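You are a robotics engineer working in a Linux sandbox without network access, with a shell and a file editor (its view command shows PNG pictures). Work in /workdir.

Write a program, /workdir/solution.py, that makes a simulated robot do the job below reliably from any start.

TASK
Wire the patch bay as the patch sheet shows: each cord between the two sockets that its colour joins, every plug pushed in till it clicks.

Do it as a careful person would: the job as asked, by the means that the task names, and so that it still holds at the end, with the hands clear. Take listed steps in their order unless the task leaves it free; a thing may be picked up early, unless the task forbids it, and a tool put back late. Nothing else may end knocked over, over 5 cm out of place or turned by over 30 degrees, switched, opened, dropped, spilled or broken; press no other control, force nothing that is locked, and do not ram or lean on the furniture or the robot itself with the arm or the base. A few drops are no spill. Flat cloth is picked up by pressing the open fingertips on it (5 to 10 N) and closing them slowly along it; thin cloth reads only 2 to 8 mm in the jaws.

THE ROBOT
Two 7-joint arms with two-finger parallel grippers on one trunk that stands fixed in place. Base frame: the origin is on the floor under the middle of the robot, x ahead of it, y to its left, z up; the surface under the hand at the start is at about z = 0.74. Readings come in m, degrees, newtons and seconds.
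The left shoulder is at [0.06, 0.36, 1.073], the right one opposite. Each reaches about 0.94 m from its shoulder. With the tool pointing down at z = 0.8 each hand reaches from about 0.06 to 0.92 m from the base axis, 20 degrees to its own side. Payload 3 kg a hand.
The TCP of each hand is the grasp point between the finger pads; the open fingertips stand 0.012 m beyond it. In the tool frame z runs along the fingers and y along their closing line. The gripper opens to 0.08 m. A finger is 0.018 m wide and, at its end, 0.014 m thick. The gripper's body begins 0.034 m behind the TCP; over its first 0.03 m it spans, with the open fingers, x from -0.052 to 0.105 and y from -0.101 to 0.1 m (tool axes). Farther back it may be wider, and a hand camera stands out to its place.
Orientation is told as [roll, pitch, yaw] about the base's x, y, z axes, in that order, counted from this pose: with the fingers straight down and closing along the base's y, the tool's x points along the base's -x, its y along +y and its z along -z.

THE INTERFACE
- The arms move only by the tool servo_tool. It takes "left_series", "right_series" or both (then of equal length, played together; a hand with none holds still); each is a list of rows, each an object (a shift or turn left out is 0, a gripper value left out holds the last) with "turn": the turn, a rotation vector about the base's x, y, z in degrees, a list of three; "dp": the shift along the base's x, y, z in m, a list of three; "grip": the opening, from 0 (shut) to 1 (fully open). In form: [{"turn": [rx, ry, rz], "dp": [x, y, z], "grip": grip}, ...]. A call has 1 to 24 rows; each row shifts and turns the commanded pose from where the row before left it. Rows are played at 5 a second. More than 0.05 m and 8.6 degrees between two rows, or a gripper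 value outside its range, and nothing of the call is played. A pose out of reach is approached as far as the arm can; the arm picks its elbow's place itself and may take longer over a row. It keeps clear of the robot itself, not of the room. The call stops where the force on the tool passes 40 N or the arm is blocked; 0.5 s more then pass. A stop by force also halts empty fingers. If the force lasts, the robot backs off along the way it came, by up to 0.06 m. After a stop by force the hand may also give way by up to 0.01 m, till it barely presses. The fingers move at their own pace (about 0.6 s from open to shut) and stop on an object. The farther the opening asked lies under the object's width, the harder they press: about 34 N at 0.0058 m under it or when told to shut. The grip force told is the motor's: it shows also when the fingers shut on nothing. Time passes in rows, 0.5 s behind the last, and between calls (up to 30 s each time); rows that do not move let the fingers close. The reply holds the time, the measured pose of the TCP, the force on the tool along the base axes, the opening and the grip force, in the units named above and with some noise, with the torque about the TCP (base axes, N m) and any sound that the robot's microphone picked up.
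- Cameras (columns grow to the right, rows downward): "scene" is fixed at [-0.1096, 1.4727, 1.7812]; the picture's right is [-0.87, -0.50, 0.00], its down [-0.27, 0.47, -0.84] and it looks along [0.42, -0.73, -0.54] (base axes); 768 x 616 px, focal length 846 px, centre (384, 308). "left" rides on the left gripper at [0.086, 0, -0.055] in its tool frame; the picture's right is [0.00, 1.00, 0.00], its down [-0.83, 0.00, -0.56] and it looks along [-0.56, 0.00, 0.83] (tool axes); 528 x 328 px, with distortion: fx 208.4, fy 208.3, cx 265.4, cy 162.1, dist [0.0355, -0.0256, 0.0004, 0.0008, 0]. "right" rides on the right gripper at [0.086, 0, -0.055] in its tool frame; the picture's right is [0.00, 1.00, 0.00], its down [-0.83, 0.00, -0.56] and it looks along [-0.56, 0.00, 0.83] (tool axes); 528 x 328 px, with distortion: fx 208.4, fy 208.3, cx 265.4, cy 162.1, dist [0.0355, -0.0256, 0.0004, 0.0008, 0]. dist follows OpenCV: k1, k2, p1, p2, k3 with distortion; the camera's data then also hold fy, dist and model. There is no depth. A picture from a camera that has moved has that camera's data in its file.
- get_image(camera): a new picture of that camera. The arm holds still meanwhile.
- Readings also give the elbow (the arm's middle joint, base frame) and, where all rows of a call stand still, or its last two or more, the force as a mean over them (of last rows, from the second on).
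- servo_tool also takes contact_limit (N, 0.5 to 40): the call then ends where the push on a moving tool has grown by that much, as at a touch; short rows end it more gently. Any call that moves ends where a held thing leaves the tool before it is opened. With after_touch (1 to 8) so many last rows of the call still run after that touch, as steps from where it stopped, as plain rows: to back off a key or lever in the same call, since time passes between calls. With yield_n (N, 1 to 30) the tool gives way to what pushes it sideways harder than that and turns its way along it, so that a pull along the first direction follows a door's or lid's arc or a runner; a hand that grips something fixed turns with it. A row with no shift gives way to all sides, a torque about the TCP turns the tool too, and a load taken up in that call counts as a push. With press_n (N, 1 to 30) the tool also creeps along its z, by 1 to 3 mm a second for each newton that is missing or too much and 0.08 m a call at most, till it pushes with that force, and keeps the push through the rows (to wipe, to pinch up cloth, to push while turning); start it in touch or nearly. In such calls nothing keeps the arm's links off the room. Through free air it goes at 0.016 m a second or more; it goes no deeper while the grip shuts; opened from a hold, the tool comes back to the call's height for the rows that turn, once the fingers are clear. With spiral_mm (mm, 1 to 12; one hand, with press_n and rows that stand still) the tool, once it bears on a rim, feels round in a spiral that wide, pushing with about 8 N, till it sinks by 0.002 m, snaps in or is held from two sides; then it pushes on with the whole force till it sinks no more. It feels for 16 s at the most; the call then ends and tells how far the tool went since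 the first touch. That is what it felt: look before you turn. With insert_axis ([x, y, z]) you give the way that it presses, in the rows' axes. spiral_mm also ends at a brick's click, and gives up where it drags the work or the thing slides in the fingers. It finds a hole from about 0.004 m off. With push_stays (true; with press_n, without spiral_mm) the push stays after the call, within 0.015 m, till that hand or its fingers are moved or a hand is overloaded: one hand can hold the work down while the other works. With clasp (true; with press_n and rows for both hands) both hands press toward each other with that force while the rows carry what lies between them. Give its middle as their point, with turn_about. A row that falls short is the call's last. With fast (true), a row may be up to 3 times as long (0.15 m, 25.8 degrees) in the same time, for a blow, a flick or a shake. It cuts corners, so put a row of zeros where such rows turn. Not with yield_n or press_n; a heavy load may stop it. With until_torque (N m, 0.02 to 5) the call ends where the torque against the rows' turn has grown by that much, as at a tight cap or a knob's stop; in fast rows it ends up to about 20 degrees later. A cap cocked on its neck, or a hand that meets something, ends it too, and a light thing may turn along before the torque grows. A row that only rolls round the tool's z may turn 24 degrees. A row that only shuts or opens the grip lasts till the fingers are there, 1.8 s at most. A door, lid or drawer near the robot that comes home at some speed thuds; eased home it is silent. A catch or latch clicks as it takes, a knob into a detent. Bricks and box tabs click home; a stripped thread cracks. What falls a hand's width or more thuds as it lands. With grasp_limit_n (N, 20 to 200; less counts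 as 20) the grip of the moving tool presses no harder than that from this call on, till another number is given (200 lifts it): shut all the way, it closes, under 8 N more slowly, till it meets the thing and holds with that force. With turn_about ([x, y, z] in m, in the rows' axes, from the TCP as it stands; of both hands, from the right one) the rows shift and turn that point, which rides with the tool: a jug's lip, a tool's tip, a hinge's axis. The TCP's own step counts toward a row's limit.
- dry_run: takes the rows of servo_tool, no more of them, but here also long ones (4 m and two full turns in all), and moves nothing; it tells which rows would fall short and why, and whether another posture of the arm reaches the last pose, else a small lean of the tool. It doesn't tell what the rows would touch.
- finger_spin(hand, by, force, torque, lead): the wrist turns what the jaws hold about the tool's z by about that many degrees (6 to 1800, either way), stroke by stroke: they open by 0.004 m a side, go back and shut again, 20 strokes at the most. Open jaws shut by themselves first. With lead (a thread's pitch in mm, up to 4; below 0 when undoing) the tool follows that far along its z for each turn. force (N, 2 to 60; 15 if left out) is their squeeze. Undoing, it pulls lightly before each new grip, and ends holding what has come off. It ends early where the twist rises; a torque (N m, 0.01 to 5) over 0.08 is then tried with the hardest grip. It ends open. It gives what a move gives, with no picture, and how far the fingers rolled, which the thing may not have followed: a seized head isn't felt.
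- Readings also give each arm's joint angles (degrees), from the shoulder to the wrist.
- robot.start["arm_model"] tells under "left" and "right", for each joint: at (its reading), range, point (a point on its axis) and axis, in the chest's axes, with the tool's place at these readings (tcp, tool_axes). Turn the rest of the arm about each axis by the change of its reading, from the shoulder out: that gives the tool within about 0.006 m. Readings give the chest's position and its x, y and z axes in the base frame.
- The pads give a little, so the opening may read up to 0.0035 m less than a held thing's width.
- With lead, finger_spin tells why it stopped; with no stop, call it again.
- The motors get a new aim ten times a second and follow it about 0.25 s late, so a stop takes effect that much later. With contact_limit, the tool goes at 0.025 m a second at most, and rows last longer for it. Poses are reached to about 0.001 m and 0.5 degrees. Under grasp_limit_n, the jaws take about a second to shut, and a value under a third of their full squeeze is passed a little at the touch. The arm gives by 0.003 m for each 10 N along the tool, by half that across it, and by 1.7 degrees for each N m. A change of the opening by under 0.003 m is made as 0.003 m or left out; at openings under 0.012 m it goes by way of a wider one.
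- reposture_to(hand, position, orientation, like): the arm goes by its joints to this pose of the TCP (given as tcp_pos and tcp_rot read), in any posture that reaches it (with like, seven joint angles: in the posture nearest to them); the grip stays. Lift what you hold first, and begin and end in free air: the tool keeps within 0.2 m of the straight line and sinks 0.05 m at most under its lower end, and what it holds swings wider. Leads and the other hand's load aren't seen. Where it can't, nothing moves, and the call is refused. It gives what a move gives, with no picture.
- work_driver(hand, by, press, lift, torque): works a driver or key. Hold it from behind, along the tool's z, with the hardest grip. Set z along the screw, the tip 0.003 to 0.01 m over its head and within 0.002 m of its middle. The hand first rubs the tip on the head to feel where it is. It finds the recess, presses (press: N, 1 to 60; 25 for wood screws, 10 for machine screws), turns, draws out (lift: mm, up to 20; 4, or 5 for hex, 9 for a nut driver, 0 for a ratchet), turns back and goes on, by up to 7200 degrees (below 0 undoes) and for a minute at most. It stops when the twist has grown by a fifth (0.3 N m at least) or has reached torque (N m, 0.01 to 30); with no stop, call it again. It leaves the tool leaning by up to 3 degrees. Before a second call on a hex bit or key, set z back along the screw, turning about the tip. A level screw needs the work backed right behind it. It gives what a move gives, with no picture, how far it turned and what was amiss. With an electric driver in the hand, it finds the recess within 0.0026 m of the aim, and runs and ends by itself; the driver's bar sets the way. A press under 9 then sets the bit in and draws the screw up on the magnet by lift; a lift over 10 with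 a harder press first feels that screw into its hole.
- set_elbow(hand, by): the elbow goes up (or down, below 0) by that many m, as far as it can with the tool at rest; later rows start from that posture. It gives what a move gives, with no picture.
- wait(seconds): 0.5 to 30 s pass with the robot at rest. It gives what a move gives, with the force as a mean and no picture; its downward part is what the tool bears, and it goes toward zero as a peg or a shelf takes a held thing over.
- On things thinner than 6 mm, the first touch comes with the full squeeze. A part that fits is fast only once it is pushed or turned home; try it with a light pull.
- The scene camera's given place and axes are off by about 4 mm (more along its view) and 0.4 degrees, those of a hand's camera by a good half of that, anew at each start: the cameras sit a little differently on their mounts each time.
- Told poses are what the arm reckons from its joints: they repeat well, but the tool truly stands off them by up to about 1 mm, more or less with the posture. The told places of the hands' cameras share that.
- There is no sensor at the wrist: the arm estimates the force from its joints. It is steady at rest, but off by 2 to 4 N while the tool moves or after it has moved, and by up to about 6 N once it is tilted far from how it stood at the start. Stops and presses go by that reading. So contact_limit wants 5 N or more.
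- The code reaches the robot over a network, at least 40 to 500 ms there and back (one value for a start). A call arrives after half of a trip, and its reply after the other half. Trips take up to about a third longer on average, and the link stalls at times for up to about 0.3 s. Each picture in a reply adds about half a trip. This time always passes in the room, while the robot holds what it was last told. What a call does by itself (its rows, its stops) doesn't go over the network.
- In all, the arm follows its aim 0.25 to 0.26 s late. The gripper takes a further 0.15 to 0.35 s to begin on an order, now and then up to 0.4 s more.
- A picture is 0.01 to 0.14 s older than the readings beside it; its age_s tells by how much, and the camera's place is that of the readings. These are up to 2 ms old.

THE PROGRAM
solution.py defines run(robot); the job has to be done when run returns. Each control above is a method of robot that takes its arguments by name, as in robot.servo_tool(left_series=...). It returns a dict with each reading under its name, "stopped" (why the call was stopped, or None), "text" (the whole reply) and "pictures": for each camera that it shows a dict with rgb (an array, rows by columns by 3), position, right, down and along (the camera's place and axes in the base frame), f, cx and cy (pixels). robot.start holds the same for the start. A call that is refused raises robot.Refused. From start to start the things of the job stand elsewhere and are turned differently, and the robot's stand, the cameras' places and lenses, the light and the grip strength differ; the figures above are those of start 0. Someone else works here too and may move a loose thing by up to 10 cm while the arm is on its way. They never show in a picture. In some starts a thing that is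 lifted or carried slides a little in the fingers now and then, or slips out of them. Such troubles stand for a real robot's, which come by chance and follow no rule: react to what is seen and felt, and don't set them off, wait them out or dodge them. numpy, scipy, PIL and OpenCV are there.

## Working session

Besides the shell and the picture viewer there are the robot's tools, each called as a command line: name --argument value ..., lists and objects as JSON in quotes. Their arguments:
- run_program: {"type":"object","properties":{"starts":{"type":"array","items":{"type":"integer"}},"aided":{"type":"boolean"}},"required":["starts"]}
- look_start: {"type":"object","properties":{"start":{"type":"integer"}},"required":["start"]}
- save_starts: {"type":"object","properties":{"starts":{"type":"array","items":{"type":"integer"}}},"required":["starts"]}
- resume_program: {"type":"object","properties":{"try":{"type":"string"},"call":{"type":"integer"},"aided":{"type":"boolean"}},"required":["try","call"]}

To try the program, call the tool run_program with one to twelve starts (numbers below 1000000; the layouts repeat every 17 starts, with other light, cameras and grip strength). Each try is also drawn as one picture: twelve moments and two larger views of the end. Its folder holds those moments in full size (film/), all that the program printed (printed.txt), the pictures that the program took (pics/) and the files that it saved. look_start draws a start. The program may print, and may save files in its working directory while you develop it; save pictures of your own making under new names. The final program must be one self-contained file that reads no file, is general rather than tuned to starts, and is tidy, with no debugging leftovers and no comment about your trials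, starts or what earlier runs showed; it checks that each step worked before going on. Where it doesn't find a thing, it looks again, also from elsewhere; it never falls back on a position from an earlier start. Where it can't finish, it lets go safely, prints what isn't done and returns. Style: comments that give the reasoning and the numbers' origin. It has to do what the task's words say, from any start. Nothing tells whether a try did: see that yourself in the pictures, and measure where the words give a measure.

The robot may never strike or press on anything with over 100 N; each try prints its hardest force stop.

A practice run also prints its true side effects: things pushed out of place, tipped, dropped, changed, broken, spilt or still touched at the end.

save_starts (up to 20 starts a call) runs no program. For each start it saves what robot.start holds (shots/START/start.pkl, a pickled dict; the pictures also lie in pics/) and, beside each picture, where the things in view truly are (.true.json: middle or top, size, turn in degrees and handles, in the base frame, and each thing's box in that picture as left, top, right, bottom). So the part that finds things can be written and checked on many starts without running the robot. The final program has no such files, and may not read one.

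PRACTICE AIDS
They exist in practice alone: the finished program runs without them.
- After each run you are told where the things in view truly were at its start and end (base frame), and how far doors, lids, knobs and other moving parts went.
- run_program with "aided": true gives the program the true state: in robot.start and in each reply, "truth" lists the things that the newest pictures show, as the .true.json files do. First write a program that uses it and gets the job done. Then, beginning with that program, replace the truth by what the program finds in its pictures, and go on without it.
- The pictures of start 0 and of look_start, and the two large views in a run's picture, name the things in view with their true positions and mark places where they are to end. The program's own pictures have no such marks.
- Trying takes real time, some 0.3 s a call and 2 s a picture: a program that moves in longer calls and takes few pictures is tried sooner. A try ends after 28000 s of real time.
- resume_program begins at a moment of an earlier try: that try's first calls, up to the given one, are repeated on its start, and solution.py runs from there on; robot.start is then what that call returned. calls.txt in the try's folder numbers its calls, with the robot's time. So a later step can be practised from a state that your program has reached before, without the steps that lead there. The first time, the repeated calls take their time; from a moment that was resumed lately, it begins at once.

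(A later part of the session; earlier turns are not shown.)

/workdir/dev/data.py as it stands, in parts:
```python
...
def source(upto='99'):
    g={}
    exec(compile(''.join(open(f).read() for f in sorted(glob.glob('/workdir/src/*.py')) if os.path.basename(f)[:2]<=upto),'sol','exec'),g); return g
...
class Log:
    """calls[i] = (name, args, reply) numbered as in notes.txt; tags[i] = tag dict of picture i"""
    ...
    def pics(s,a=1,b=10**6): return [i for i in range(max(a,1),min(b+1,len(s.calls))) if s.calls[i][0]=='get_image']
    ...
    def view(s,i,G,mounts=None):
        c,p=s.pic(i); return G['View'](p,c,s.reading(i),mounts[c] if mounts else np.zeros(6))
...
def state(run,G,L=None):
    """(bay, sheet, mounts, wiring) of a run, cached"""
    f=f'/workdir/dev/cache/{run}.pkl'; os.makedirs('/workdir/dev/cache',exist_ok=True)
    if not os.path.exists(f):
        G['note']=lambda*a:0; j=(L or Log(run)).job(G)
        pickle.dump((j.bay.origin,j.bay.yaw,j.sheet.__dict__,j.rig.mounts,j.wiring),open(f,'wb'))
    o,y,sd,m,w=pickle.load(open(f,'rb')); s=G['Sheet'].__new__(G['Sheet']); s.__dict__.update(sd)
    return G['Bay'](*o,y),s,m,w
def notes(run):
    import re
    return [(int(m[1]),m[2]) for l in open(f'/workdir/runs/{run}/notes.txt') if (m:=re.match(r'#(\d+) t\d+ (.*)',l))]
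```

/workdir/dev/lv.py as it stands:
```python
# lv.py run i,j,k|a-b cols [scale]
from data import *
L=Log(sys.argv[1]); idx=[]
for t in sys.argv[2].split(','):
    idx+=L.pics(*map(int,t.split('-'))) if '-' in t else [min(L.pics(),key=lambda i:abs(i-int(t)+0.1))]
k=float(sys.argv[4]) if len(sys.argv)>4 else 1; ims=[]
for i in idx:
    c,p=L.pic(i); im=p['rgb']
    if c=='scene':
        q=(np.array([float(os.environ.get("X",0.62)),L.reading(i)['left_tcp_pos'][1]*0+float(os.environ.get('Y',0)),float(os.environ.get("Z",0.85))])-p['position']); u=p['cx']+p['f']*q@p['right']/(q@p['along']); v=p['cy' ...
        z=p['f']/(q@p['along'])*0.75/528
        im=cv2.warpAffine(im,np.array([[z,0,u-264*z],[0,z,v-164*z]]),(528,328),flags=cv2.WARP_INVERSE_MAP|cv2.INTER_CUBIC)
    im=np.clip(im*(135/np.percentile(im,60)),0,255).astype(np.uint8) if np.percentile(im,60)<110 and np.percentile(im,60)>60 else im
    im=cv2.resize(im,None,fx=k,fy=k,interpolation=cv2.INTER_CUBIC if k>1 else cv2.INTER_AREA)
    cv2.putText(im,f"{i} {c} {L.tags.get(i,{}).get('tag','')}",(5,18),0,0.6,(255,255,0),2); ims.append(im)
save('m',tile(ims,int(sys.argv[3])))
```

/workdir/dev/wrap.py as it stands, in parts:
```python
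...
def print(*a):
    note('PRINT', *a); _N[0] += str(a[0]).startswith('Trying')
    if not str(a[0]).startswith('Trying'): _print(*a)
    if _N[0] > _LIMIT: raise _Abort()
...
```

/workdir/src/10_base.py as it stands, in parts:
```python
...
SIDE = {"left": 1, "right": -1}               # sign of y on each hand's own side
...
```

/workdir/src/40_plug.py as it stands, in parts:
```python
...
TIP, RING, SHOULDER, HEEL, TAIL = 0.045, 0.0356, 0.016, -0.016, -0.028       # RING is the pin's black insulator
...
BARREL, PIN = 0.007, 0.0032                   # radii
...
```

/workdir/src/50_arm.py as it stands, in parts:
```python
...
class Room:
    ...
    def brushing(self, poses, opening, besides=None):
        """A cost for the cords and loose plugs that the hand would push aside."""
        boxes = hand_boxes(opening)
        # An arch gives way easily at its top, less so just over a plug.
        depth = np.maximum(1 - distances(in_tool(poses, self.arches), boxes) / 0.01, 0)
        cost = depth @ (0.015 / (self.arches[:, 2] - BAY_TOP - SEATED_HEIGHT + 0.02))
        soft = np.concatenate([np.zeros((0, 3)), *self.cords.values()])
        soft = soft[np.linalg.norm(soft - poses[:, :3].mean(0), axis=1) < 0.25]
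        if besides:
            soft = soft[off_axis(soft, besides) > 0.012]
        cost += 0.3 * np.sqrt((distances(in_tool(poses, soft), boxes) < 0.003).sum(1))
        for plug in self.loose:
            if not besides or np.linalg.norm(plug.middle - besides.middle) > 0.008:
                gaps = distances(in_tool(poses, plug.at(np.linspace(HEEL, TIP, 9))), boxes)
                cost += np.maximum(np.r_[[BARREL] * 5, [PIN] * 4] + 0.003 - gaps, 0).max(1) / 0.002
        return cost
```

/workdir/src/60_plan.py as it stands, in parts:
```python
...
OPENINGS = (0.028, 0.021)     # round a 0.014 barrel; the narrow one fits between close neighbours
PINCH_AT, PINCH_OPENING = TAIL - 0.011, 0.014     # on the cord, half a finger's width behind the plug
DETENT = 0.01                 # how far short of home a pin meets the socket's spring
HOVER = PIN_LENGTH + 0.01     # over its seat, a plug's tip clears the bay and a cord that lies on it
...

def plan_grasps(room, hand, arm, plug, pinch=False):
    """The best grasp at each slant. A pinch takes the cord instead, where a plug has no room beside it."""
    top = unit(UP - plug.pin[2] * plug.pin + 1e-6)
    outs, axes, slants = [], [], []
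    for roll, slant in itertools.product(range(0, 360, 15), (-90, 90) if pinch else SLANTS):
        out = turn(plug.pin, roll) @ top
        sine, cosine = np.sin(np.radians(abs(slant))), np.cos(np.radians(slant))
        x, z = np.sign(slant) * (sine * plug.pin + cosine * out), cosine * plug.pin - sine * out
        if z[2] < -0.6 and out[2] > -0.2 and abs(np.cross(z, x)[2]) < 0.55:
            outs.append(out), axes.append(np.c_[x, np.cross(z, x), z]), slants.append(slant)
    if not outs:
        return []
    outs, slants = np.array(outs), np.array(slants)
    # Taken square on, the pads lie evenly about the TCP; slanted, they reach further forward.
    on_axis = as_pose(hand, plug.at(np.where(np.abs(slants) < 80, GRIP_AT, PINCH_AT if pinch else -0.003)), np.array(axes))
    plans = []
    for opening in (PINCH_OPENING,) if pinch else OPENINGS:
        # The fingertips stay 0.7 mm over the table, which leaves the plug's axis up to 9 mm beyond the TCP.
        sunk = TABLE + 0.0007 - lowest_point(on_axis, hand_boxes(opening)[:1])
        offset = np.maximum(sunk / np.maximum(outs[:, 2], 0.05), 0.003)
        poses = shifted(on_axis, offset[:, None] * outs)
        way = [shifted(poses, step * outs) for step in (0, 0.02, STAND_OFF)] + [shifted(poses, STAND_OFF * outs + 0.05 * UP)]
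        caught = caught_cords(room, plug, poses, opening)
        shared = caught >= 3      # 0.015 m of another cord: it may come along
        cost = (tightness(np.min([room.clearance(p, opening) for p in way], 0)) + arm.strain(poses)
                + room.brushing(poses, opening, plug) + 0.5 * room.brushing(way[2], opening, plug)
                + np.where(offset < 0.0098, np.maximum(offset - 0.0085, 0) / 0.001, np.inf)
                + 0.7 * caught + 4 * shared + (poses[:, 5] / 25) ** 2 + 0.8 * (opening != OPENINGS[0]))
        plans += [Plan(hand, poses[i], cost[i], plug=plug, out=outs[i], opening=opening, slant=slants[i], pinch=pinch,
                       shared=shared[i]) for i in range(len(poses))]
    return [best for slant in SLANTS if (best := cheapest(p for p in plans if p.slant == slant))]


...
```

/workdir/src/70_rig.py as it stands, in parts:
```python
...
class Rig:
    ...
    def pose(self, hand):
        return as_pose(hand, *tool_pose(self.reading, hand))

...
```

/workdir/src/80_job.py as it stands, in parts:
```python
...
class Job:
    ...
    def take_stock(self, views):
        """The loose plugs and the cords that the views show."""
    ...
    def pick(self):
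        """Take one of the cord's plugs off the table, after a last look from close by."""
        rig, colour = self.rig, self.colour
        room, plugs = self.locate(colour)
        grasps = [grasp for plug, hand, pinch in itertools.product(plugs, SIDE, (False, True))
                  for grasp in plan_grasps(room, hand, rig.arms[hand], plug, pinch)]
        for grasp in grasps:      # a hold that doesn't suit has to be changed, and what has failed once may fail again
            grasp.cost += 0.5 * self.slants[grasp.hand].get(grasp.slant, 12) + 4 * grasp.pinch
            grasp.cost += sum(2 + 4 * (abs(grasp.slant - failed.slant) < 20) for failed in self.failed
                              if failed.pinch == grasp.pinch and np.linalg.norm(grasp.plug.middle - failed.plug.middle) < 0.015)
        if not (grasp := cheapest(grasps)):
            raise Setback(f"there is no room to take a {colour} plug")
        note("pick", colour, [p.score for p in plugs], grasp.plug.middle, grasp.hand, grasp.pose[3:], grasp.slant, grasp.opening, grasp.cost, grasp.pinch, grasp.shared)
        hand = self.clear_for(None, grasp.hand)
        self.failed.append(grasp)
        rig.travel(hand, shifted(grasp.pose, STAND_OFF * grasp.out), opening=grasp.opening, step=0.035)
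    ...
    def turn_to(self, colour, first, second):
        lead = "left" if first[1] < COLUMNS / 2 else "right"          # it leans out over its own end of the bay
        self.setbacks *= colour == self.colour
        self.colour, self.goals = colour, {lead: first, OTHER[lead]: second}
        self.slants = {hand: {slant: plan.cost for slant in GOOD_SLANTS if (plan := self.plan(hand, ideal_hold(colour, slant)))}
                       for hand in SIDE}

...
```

View /workdir/v/m.png

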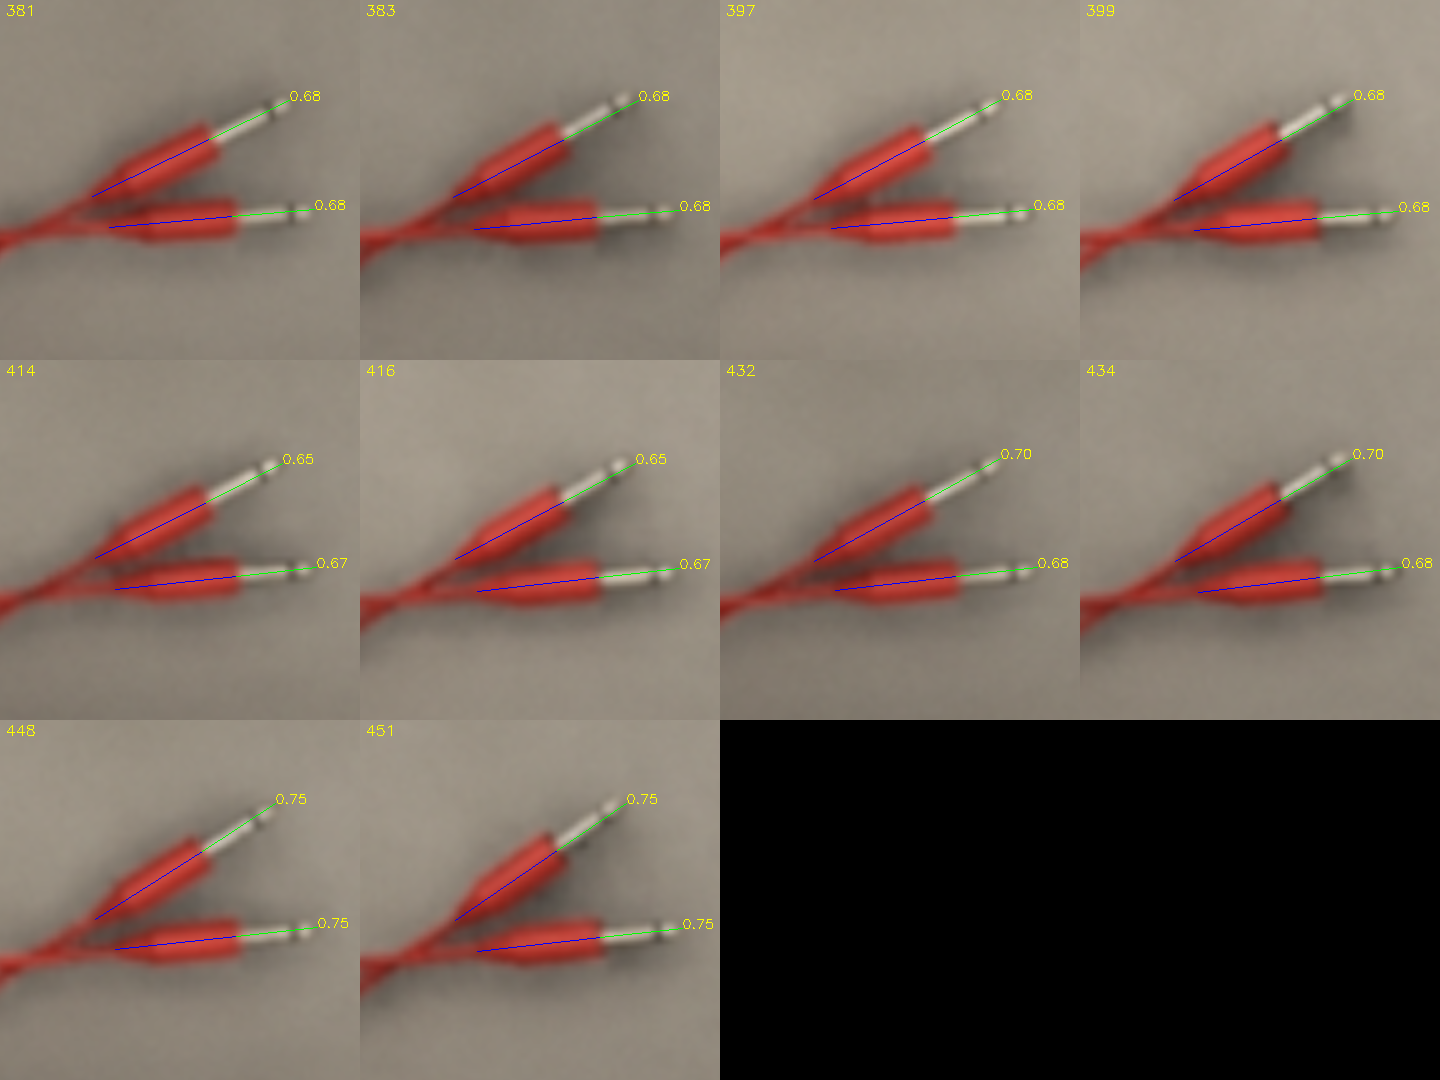

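```bash
cd /workdir; python - <<'EOF'
p='src/60_plan.py'; s=open(p).read()
s=s.replace('''PINCH_AT, PINCH_OPENING = TAIL - 0.011, 0.014     # on the cord, half a finger's width behind the plug
''','''PINCHES = {0.031: 2, TAIL - 0.011: 4}          # place: cost; on the pin, or on the cord just behind the plug
PINCH_OPENING = 0.014
''')
s=s.replace('''def plan_grasps(room, hand, arm, plug, pinch=False):
    """The best grasp at each slant. A pinch takes the cord instead, where a plug has no room beside it."""''','''def plan_grasps(room, hand, arm, plug, pinch):
    """The best grasp at each slant: on the barrel or, where that has no room beside it, at the place of a pinch."""''')
s=s.replace("GRIP_AT, PINCH_AT if pinch else -0.003))","GRIP_AT, pinch or -0.003))")
s=s.replace('''                + 0.7 * caught + 4 * shared + (poses[:, 5] / 25) ** 2 + 0.8 * (opening != OPENINGS[0]))''','''                + 0.7 * caught + 6 * shared + (poses[:, 5] / 25) ** 2 + 0.8 * (opening != OPENINGS[0]) + PINCHES.get(pinch, 0))''')
open(p,'w').write(s)
p='src/50_arm.py'; s=open(p).read()
s=s.replace('''                cost += np.maximum(np.r_[[BARREL] * 5, [PIN] * 4] + 0.003 - gaps, 0).max(1) / 0.002''','''                cost += (np.maximum(np.r_[[BARREL] * 5, [PIN] * 4] + 0.003 - gaps, 0).max(1) / 0.0025) ** 2''')
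open(p,'w').write(s)
p='src/80_job.py'; s=open(p).read()
s=s.replace("itertools.product(plugs, SIDE, (False, True))","itertools.product(plugs, SIDE, (None, *PINCHES))")
s=s.replace(".get(grasp.slant, 12) + 4 * grasp.pinch",".get(grasp.slant, 12)")
open(p,'w').write(s)
EOF
cat > dev/ptest.py <<'EOF'
# ptest.py [-v] run[:colour] ... : replay the planning of the logged picks
from data import *
G=source(); G['note']=lambda*a:0
args=sys.argv[1:]; verbose='-v' in args; args=[a for a in args if a!='-v']
for a in args:
    run,_,only=a.partition(':'); L=Log(run); bay,sheet,mounts,wiring=state(run,G,L)
    class R:
        start=L.calls[0][2]; Refused=KeyError
    j=G['Job'](R()); j.bay,j.sheet,j.wiring=bay,sheet,wiring; j.rig.mounts=mounts; last=None
    for i,t in notes(run):
        w=t.split()
        if w[0]=='plan': last=((int(w[2][1]),int(w[3][0])),w[1])
        if t.endswith('snap') and last: j.seated[last[0]]=last[1]
        if w[0]=='pick' and only in ('',w[1]):
            c=w[1]; j.seated={s:k for s,k in j.seated.items() if k!=c}
            views=[L.view(k,G,mounts) for k in L.pics(1,i)[-2:]]
            for v in views: G['add_evidence'](v,bay,sheet)
            j.turn_to(*[o for o in G['working_order'](wiring) if o[0]==c][0])
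            room=j.take_stock(views); plugs=[p for p in room.loose if p.colour==c and p.score>0.52]
            gs=[g for p in plugs for h in G['SIDE'] for pin in (None,*G['PINCHES']) for g in G['plan_grasps'](room,h,j.rig.arms[h],p,pin)]
            for g in gs: g.cost+=0.5*j.slants[g.hand].get(g.slant,12)
            gs.sort(key=lambda g:g.cost)
            f=lambda g:'%s %s sl %d op %.3f pinch %s shared %d cost %.1f ang %s'%(g.plug.middle.round(3),g.hand,g.slant,g.opening,g.pinch and round(g.pinch,3),g.shared,g.cost,g.pose[3:].round().astype(int))
            old=t.split(']')[1].split()[0],t.split(']')[2].split()
            same=gs and gs[0].hand==old[0] and gs[0].slant==int(old[1][0]) and abs(gs[0].cost-float(old[1][2]))<0.7
            if verbose or not same:
                print(run,i,t[:150]); 
                for g in gs[:6 if verbose else 1]: print('      ',[round(p.score,2) for p in plugs],f(g))
            if only and '-1' in os.environ: break
EOF
python dev/ptest.py -v 023_start61:blue 021_start44:blue 021_start43:red | head -60; python dev/lv.py 023_start61 95,97,99,104 2 1.4
```

```text
023_start61 97 pick blue (0.799, 0.794) [0.5714 -0.3243 0.7470] right [-7.5 -20.0 -0.0001] 110 0.021 14.8 False True
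       [np.float64(0.8), np.float64(0.79)] [ 0.571 -0.324  0.747] right sl 90 op 0.014 pinch 0.031 shared 0 cost 8.8 ang [-7  0  0]
       [np.float64(0.8), np.float64(0.79)] [ 0.571 -0.324  0.747] right sl -90 op 0.014 pinch 0.031 shared 0 cost 8.8 ang [173   0   0]
       [np.float64(0.8), np.float64(0.79)] [ 0.587 -0.284  0.747] right sl 90 op 0.014 pinch 0.031 shared 0 cost 9.3 ang [-6  0  0]
       [np.float64(0.8), np.float64(0.79)] [ 0.587 -0.284  0.747] right sl -90 op 0.014 pinch 0.031 shared 0 cost 9.3 ang [174   0   0]
       [np.float64(0.8), np.float64(0.79)] [ 0.571 -0.324  0.747] right sl 110 op 0.021 pinch None shared 1 cost 16.8 ang [ -7 -20   0]
021_start44 91 pick blue (0.849, 0.801) [0.5710 -0.3251 0.7470] right [-7.4 -20.0 -0.0001] 110 0.021 17.7 False
       [np.float64(0.85), np.float64(0.8)] [ 0.587 -0.286  0.747] right sl 90 op 0.014 pinch 0.031 shared 0 cost 9.2 ang [-6  0  0]
       [np.float64(0.85), np.float64(0.8)] [ 0.587 -0.286  0.747] right sl -90 op 0.014 pinch 0.031 shared 0 cost 9.3 ang [174   0   0]
       [np.float64(0.85), np.float64(0.8)] [ 0.571 -0.325  0.747] right sl 90 op 0.014 pinch 0.031 shared 0 cost 9.3 ang [-7  0  0]
       [np.float64(0.85), np.float64(0.8)] [ 0.571 -0.325  0.747] right sl -90 op 0.014 pinch 0.031 shared 0 cost 9.4 ang [173   0   0]
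       [np.float64(0.85), np.float64(0.8)] [ 0.571 -0.325  0.747] right sl 110 op 0.021 pinch None shared 1 cost 18.1 ang [ -7 -20   0]
021_start43 383 pick red (0.683) [0.4447 0.1694 0.7470] left [-84.9 -0.0000 -0.0001] 90 0.021 19.9 False
       [np.float64(0.68), np.float64(0.68)] [0.445 0.169 0.747] left sl 90 op 0.014 pinch 0.031 shared 0 cost 8.8 ang [-85   0   0]
       [np.float64(0.68), np.float64(0.68)] [0.445 0.169 0.747] right sl -90 op 0.014 pinch 0.031 shared 0 cost 8.9 ang [95  0  0]
       [np.float64(0.68), np.float64(0.68)] [0.423 0.159 0.747] right sl -90 op 0.014 pinch 0.031 shared 0 cost 8.9 ang [117   0   0]
       [np.float64(0.68), np.float64(0.68)] [0.423 0.159 0.747] left sl 90 op 0.014 pinch 0.031 shared 0 cost 9.0 ang [-63   0   0]
       [np.float64(0.68), np.float64(0.68)] [0.423 0.159 0.747] left sl -90 op 0.014 pinch 0.031 shared 0 cost 9.6 ang [-243    0    0]
       [np.float64(0.68), np.float64(0.68)] [0.423 0.159 0.747] left sl 90 op 0.014 pinch -0.039 shared 0 cost 11.5 ang [-63   0   0]
021_start43 399 pick red (0.682) [0.4237 0.1591 0.7470] left [-241.4 -24.0 0.0001] -66 0.028 7.23 False
       [np.float64(0.68), np.float64(0.68)] [0.445 0.169 0.747] left sl 90 op 0.014 pinch 0.031 shared 0 cost 8.8 ang [-85   0   0]
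       [np.float64(0.68), np.float64(0.68)] [0.445 0.169 0.747] right sl -90 op 0.014 pinch 0.031 shared 0 cost 8.9 ang [95  0  0]
       [np.float64(0.68), np.float64(0.68)] [0.424 0.159 0.747] right sl -90 op 0.014 pinch 0.031 shared 0 cost 8.9 ang [119   0   0]
       [np.float64(0.68), np.float64(0.68)] [0.424 0.159 0.747] left sl 90 op 0.014 pinch 0.031 shared 0 cost 9.0 ang [-61   0   0]
       [np.float64(0.68), np.float64(0.68)] [0.424 0.159 0.747] left sl -90 op 0.014 pinch 0.031 shared 0 cost 9.5 ang [-241    0    0]
       [np.float64(0.68), np.float64(0.68)] [0.424 0.159 0.747] left sl 90 op 0.014 pinch -0.039 shared 0 cost 11.4 ang [-61   0   0]
021_start43 416 pick red (0.668) [0.4453 0.1703 0.7470] right [96.4 0.0000 0.0001] -90 0.021 24 False
       [np.float64(0.67), np.float64(0.65)] [0.445 0.17  0.747] left sl 90 op 0.014 pinch 0.031 shared 0 cost 8.8 ang [-84   0   0]
       [np.float64(0.67), np.float64(0.65)] [0.445 0.17  0.747] right sl -90 op 0.014 pinch 0.031 shared 0 cost 8.9 ang [96  0  0]
       [np.float64(0.67), np.float64(0.65)] [0.424 0.16  0.747] right sl -90 op 0.014 pinch 0.031 shared 0 cost 8.9 ang [118   0   0]
       [np.float64(0.67), np.float64(0.65)] [0.424 0.16  0.747] left sl 90 op 0.014 pinch 0.031 shared 0 cost 9.0 ang [-62   0   0]
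       [np.float64(0.67), np.float64(0.65)] [0.424 0.16  0.747] left sl -90 op 0.014 pinch 0.031 shared 0 cost 9.6 ang [-242    0    0]
       [np.float64(0.67), np.float64(0.65)] [0.424 0.16  0.747] left sl 90 op 0.014 pinch -0.039 shared 0 cost 11.6 ang [-62   0   0]
021_start43 434 pick red (0.681) [0.4451 0.1703 0.7470] left [-83.5 -20.0 -0.0001] 110 0.021 22.2 False
       [np.float64(0.7), np.float64(0.68)] [0.445 0.17  0.747] left sl 90 op 0.014 pinch 0.031 shared 0 cost 8.8 ang [-84   0   0]
       [np.float64(0.7), np.float64(0.68)] [0.445 0.17  0.747] right sl -90 op 0.014 pinch 0.031 shared 0 cost 8.9 ang [96  0  0]
       [np.float64(0.7), np.float64(0.68)] [0.424 0.159 0.747] right sl -90 op 0.014 pinch 0.031 shared 0 cost 8.9 ang [119   0   0]
       [np.float64(0.7), np.float64(0.68)] [0.424 0.159 0.747] left sl 90 op 0.014 pinch 0.031 shared 0 cost 9.0 ang [-61   0   0]
       [np.float64(0.7), np.float64(0.68)] [0.424 0.159 0.747] left sl -90 op 0.014 pinch 0.031 shared 0 cost 9.4 ang [-241    0    0]
       [np.float64(0.7), np.float64(0.68)] [0.424 0.159 0.747] left sl 90 op 0.014 pinch -0.039 shared 0 cost 11.6 ang [-61   0   0]
021_start43 451 pick red (0.75, 0.748) [0.4217 0.1584 0.7470] left [-56.7 -0.0000 -0.0001] 90 0.014 18.3 True
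       [np.float64(0.75), np.float64(0.75)] [0.445 0.17  0.747] left sl 90 op 0.014 pinch 0.031 shared 0 cost 8.8 ang [-84   0   0]
       [np.float64(0.75), np.float64(0.75)] [0.445 0.17  0.747] right sl -90 op 0.014 pinch 0.031 shared 0 cost 8.9 ang [96  0  0]
       [np.float64(0.75), np.float64(0.75)] [0.422 0.158 0.747] right sl -90 op 0.014 pinch 0.031 shared 0 cost 8.9 ang [123   0   0]
       [np.float64(0.75), np.float64(0.75)] [0.422 0.158 0.747] left sl 90 op 0.014 pinch 0.031 shared 0 cost 9.0 ang [-57   0   0]
       [np.float64(0.75), np.float64(0.75)] [0.422 0.158 0.747] left sl -90 op 0.014 pinch 0.031 shared 0 cost 9.1 ang [-237    0    0]
       [np.float64(0.75), np.float64(0.75)] [0.422 0.158 0.747] left sl 90 op 0.014 pinch -0.039 shared 0 cost 11.3 ang [-57   0   0]
021_start43 562 pick red (0.842, 0.743) [0.4280 -0.1238 0.7470] left [-242.8 -16.0 0.0001] -74 0.028 2.77 False
       [np.float64(0.84), np.float64(0.74)] [ 0.428 -0.124  0.747] left sl -74 op 0.028 pinch None shared 0 cost 2.8 ang [-243  -16    0]
       [np.float64(0.84), np.float64(0.74)] [ 0.428 -0.124  0.747] left sl -66 op 0.028 pinch None shared 0 cost 3.2 ang [-243  -24    0]
       [np.float64(0.84), np.float64(0.74)] [ 0.428 -0.124  0.747] right sl -74 op 0.028 pinch None shared 0 cost 3.6 ang [117 -16   0]
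       [np.float64(0.84), np.float64(0.74)] [ 0.428 -0.124  0.747] right sl -66 op 0.028 pinch None shared 0 cost 4.3 ang [117 -24   0]
       [np.float64(0.84), np.float64(0.74)] [ 0.428 -0.124  0.747] left sl 90 op 0.028 pinch None shared 0 cost 6.0 ang [-63   0   0]
       [np.float64(0.84), np.float64(0.74)] [ 0.428 -0.124  0.747] left sl 110 op 0.028 pinch None shared 0 cost 6.1 ang [-63 -20   0]
```

View /workdir/v/m.png

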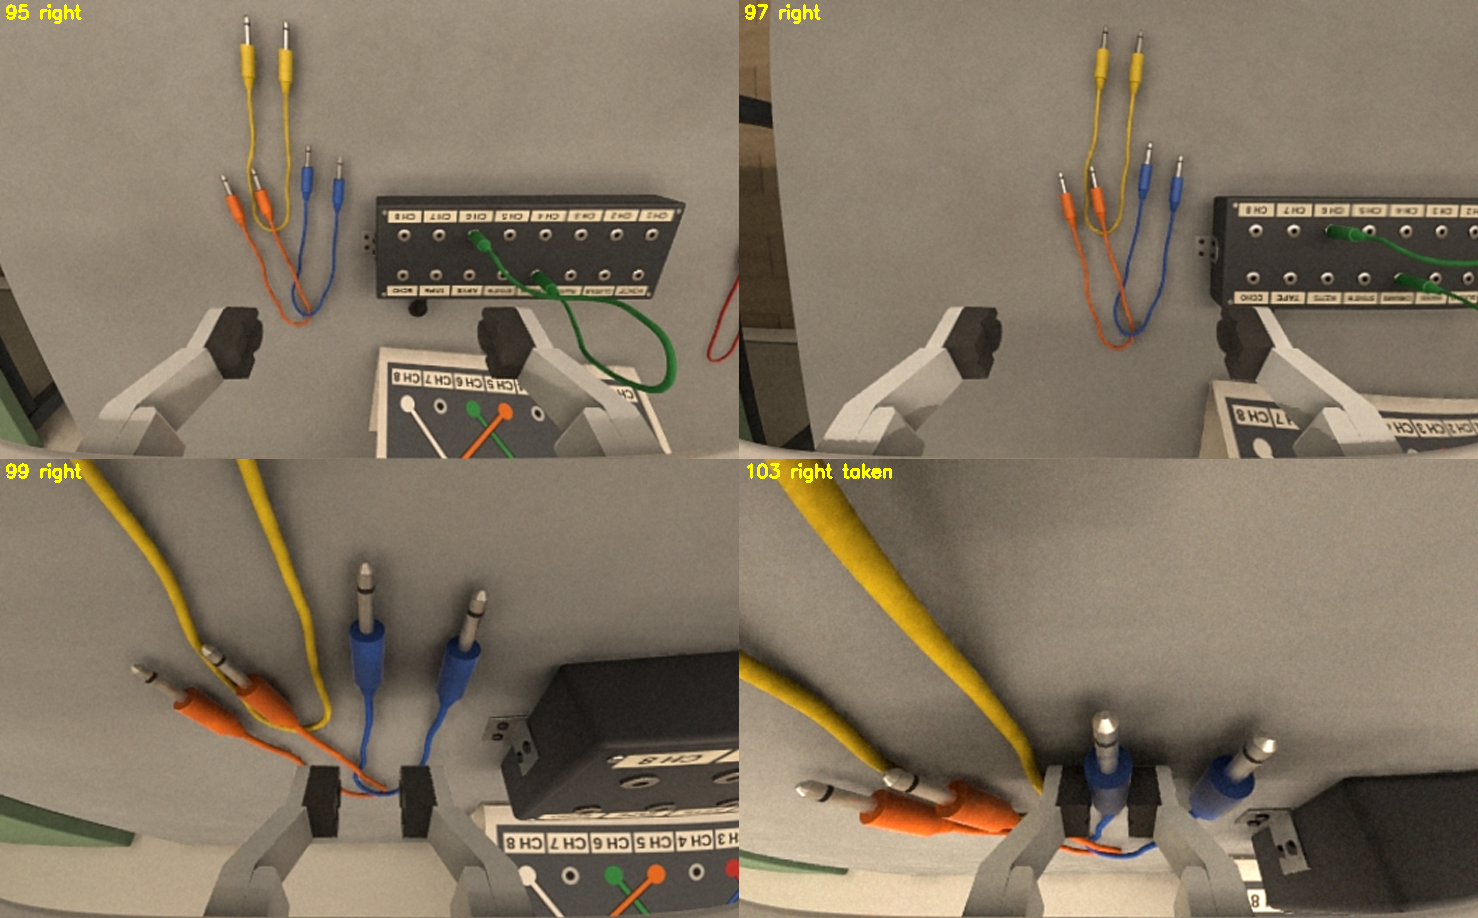

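```bash
cd /workdir; cat > dev/takes.py <<'EOF'
from data import *
import re
rows=[]
for d in sorted(sum([glob.glob(f'/workdir/runs/{p}_start*') for p in sys.argv[1:]],[])):
    run=os.path.basename(d); N=notes(run); colour=None
    for k,(i,t) in enumerate(N):
        if t.startswith('pick'): colour=t.split()[1]
        if t.startswith('take'):
            m=re.match(r'take (\w+) \[(\S+) (\S+) (\S+)\] (\S+) (\S+) (\S+)',t); hand=m[1]; yaw,pitch,roll,sl,gap,cost=map(float,m.groups()[1:])
            back=(yaw if hand=='left' else -yaw)>0; out='ok'
            for _,u in N[k+1:]:
                if u.startswith(('plan','take','pick')): break
                if u.startswith('PRINT'): out=u[20:85]; break
            rows.append((back,pitch,roll,yaw,sl,cost,run,i,colour,hand,out))
for back in (True,False):
    R=[r for r in rows if r[0]==back]; print('BACK' if back else 'FRONT',len(R))
    for lo,hi in ((0,50),(50,57),(57,62),(62,70),(70,99)):
        S=[r for r in R if lo<=r[1]<hi]; print('  pitch',lo,hi,len(S),'bad',sum(r[-1]!='ok' for r in S))
    for r in sorted(R,key=lambda r:r[1]):
        if r[-1]!='ok' or r[1]<57: print('     ',*r[1:])
EOF
python dev/takes.py 021 023
```

```text
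BACK 97
  pitch 0 50 23 bad 17
  pitch 50 57 5 bad 1
  pitch 57 62 6 bad 1
  pitch 62 70 50 bad 1
  pitch 70 99 13 bad 0
      33.6 -15.7 -87.5 -66.0 7.2 021_start50 173 blue right the left hand did not arrive (stopped in row 12 (left hand): the 
      34.5 -2.4 -49.2 -66.0 15.8 021_start42 145 blue right the right hand missed the blue plug.
      36.5 -48.7 -97.4 -58.0 10.0 021_start44 587 white right the right hand did not arrive (stopped in row 2 (right hand): the
      38.0 8.6 39.0 -66.0 8.33 021_start51 49 green left the left hand missed the green plug.
      40.2 -30.4 -40.2 -66.0 7.36 021_start48 156 blue right ok
      40.2 -32.4 -86.8 -66.0 7.23 023_start65 174 blue right ok
      41.9 -25.5 -66.2 -66.0 6.14 023_start66 221 blue right ok
      43.0 -43.9 -52.0 -66.0 10.1 023_start52 152 blue right ok
      45.1 13.8 44.4 -66.0 5.92 023_start64 50 green left the green plug slipped out of the left hand.
      45.6 40.7 64.6 -66.0 5.51 021_start54 92 green left ok
      46.7 12.0 42.8 -66.0 6.05 021_start47 48 green left the right hand did not arrive (stopped in row 12 (left hand): the
      46.8 9.0 39.0 -66.0 3.7 021_start47 348 green left the right hand did not arrive (stopped in row 14 (left hand): the
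      46.9 9.5 39.4 -66.0 3.91 021_start47 122 green left the right hand did not arrive (stopped in row 14 (left hand): the
      47.1 9.9 39.7 -66.0 3.62 021_start47 323 green left the right hand did not arrive (stopped in row 14 (left hand): the
      47.8 9.6 39.4 -66.0 3.61 021_start47 196 green left the right hand did not arrive (stopped in row 14 (right hand): th
      48.0 10.8 40.4 -66.0 3.51 021_start47 148 green left the right hand did not arrive (stopped in row 14 (right hand): th
      48.1 10.0 39.7 -66.0 3.56 021_start47 222 green left the right hand did not arrive (stopped in row 5 (left hand): the 
      48.3 10.6 40.2 -66.0 3.5 021_start47 272 green left the right hand did not arrive (stopped in row 14 (right hand): th
      48.7 10.5 40.2 -66.0 3.57 021_start47 174 green left the right hand did not arrive (stopped in row 12 (right hand): th
      48.8 9.8 39.5 -66.0 3.41 021_start47 298 green left the right hand did not arrive (stopped in row 14 (right hand): th
      49.4 6.7 51.9 -66.0 3.27 021_start47 99 green left the right hand did not arrive (stopped in row 4 (left hand): the 
      49.5 10.0 39.6 -66.0 3.44 021_start47 246 green left the right hand did not arrive (stopped in row 14 (left hand): the
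      49.6 -21.4 -93.3 -66.0 3.1 021_start51 175 blue right ok
      50.0 6.2 51.5 -66.0 3.72 021_start47 73 green left the right hand did not arrive (stopped in row 13 (right hand): th
      52.7 -36.7 -92.0 -66.0 3.86 021_start50 200 blue right ok
      54.1 -7.2 -81.3 -66.0 2.57 021_start43 220 blue right ok
      55.5 25.7 96.6 -58.0 3.7 023_start65 81 green left ok
      56.4 27.6 98.3 -58.0 3.59 021_start49 73 green left ok
      57.6 5.3 79.7 -66.0 2.58 021_start41 271 yellow left the right hand did not arrive (stopped in row 14 (left hand): the
      66.9 -7.3 -81.7 -66.0 3.24 021_start49 351 white right the white plug slipped out of the right hand.
FRONT 70
  pitch 0 50 1 bad 0
  pitch 50 57 2 bad 0
  pitch 57 62 1 bad 0
  pitch 62 70 9 bad 1
  pitch 70 99 57 bad 7
      44.9 3.9 -187.4 -74.0 6.09 021_start49 126 blue left ok
      50.2 -10.0 170.4 -66.0 3.32 023_start66 50 green right ok
      51.3 -7.7 157.3 -66.0 2.97 021_start49 49 green right ok
      69.7 -3.9 -184.3 -58.0 3.58 021_start43 178 blue left the blue plug was not seen hanging still.
      70.1 17.9 181.9 -74.0 3.37 021_start54 46 green right the green cord hangs in the hand's way.
      72.8 11.9 176.4 -74.0 2.42 021_start43 499 red right the right arm's joints would throw it off its way.
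      73.0 4.7 -160.5 -74.0 2.59 021_start51 478 orange left the right hand did not arrive (stopped in row 6 (left hand): the 
      73.1 -13.5 -178.0 -74.0 2.74 021_start41 458 orange left the orange plug was not seen hanging still.
      73.4 6.9 -158.4 -74.0 2.21 021_start43 647 orange left the right hand did not arrive (stopped in row 9 (left hand): the 
      73.6 -20.9 -170.9 -66.0 4.58 023_start66 169 blue left the left arm's joints would throw it off its way.
      75.7 -3.9 161.2 -74.0 2.54 021_start51 377 red right the left hand did not arrive (stopped in row 3 (right hand): the 
```

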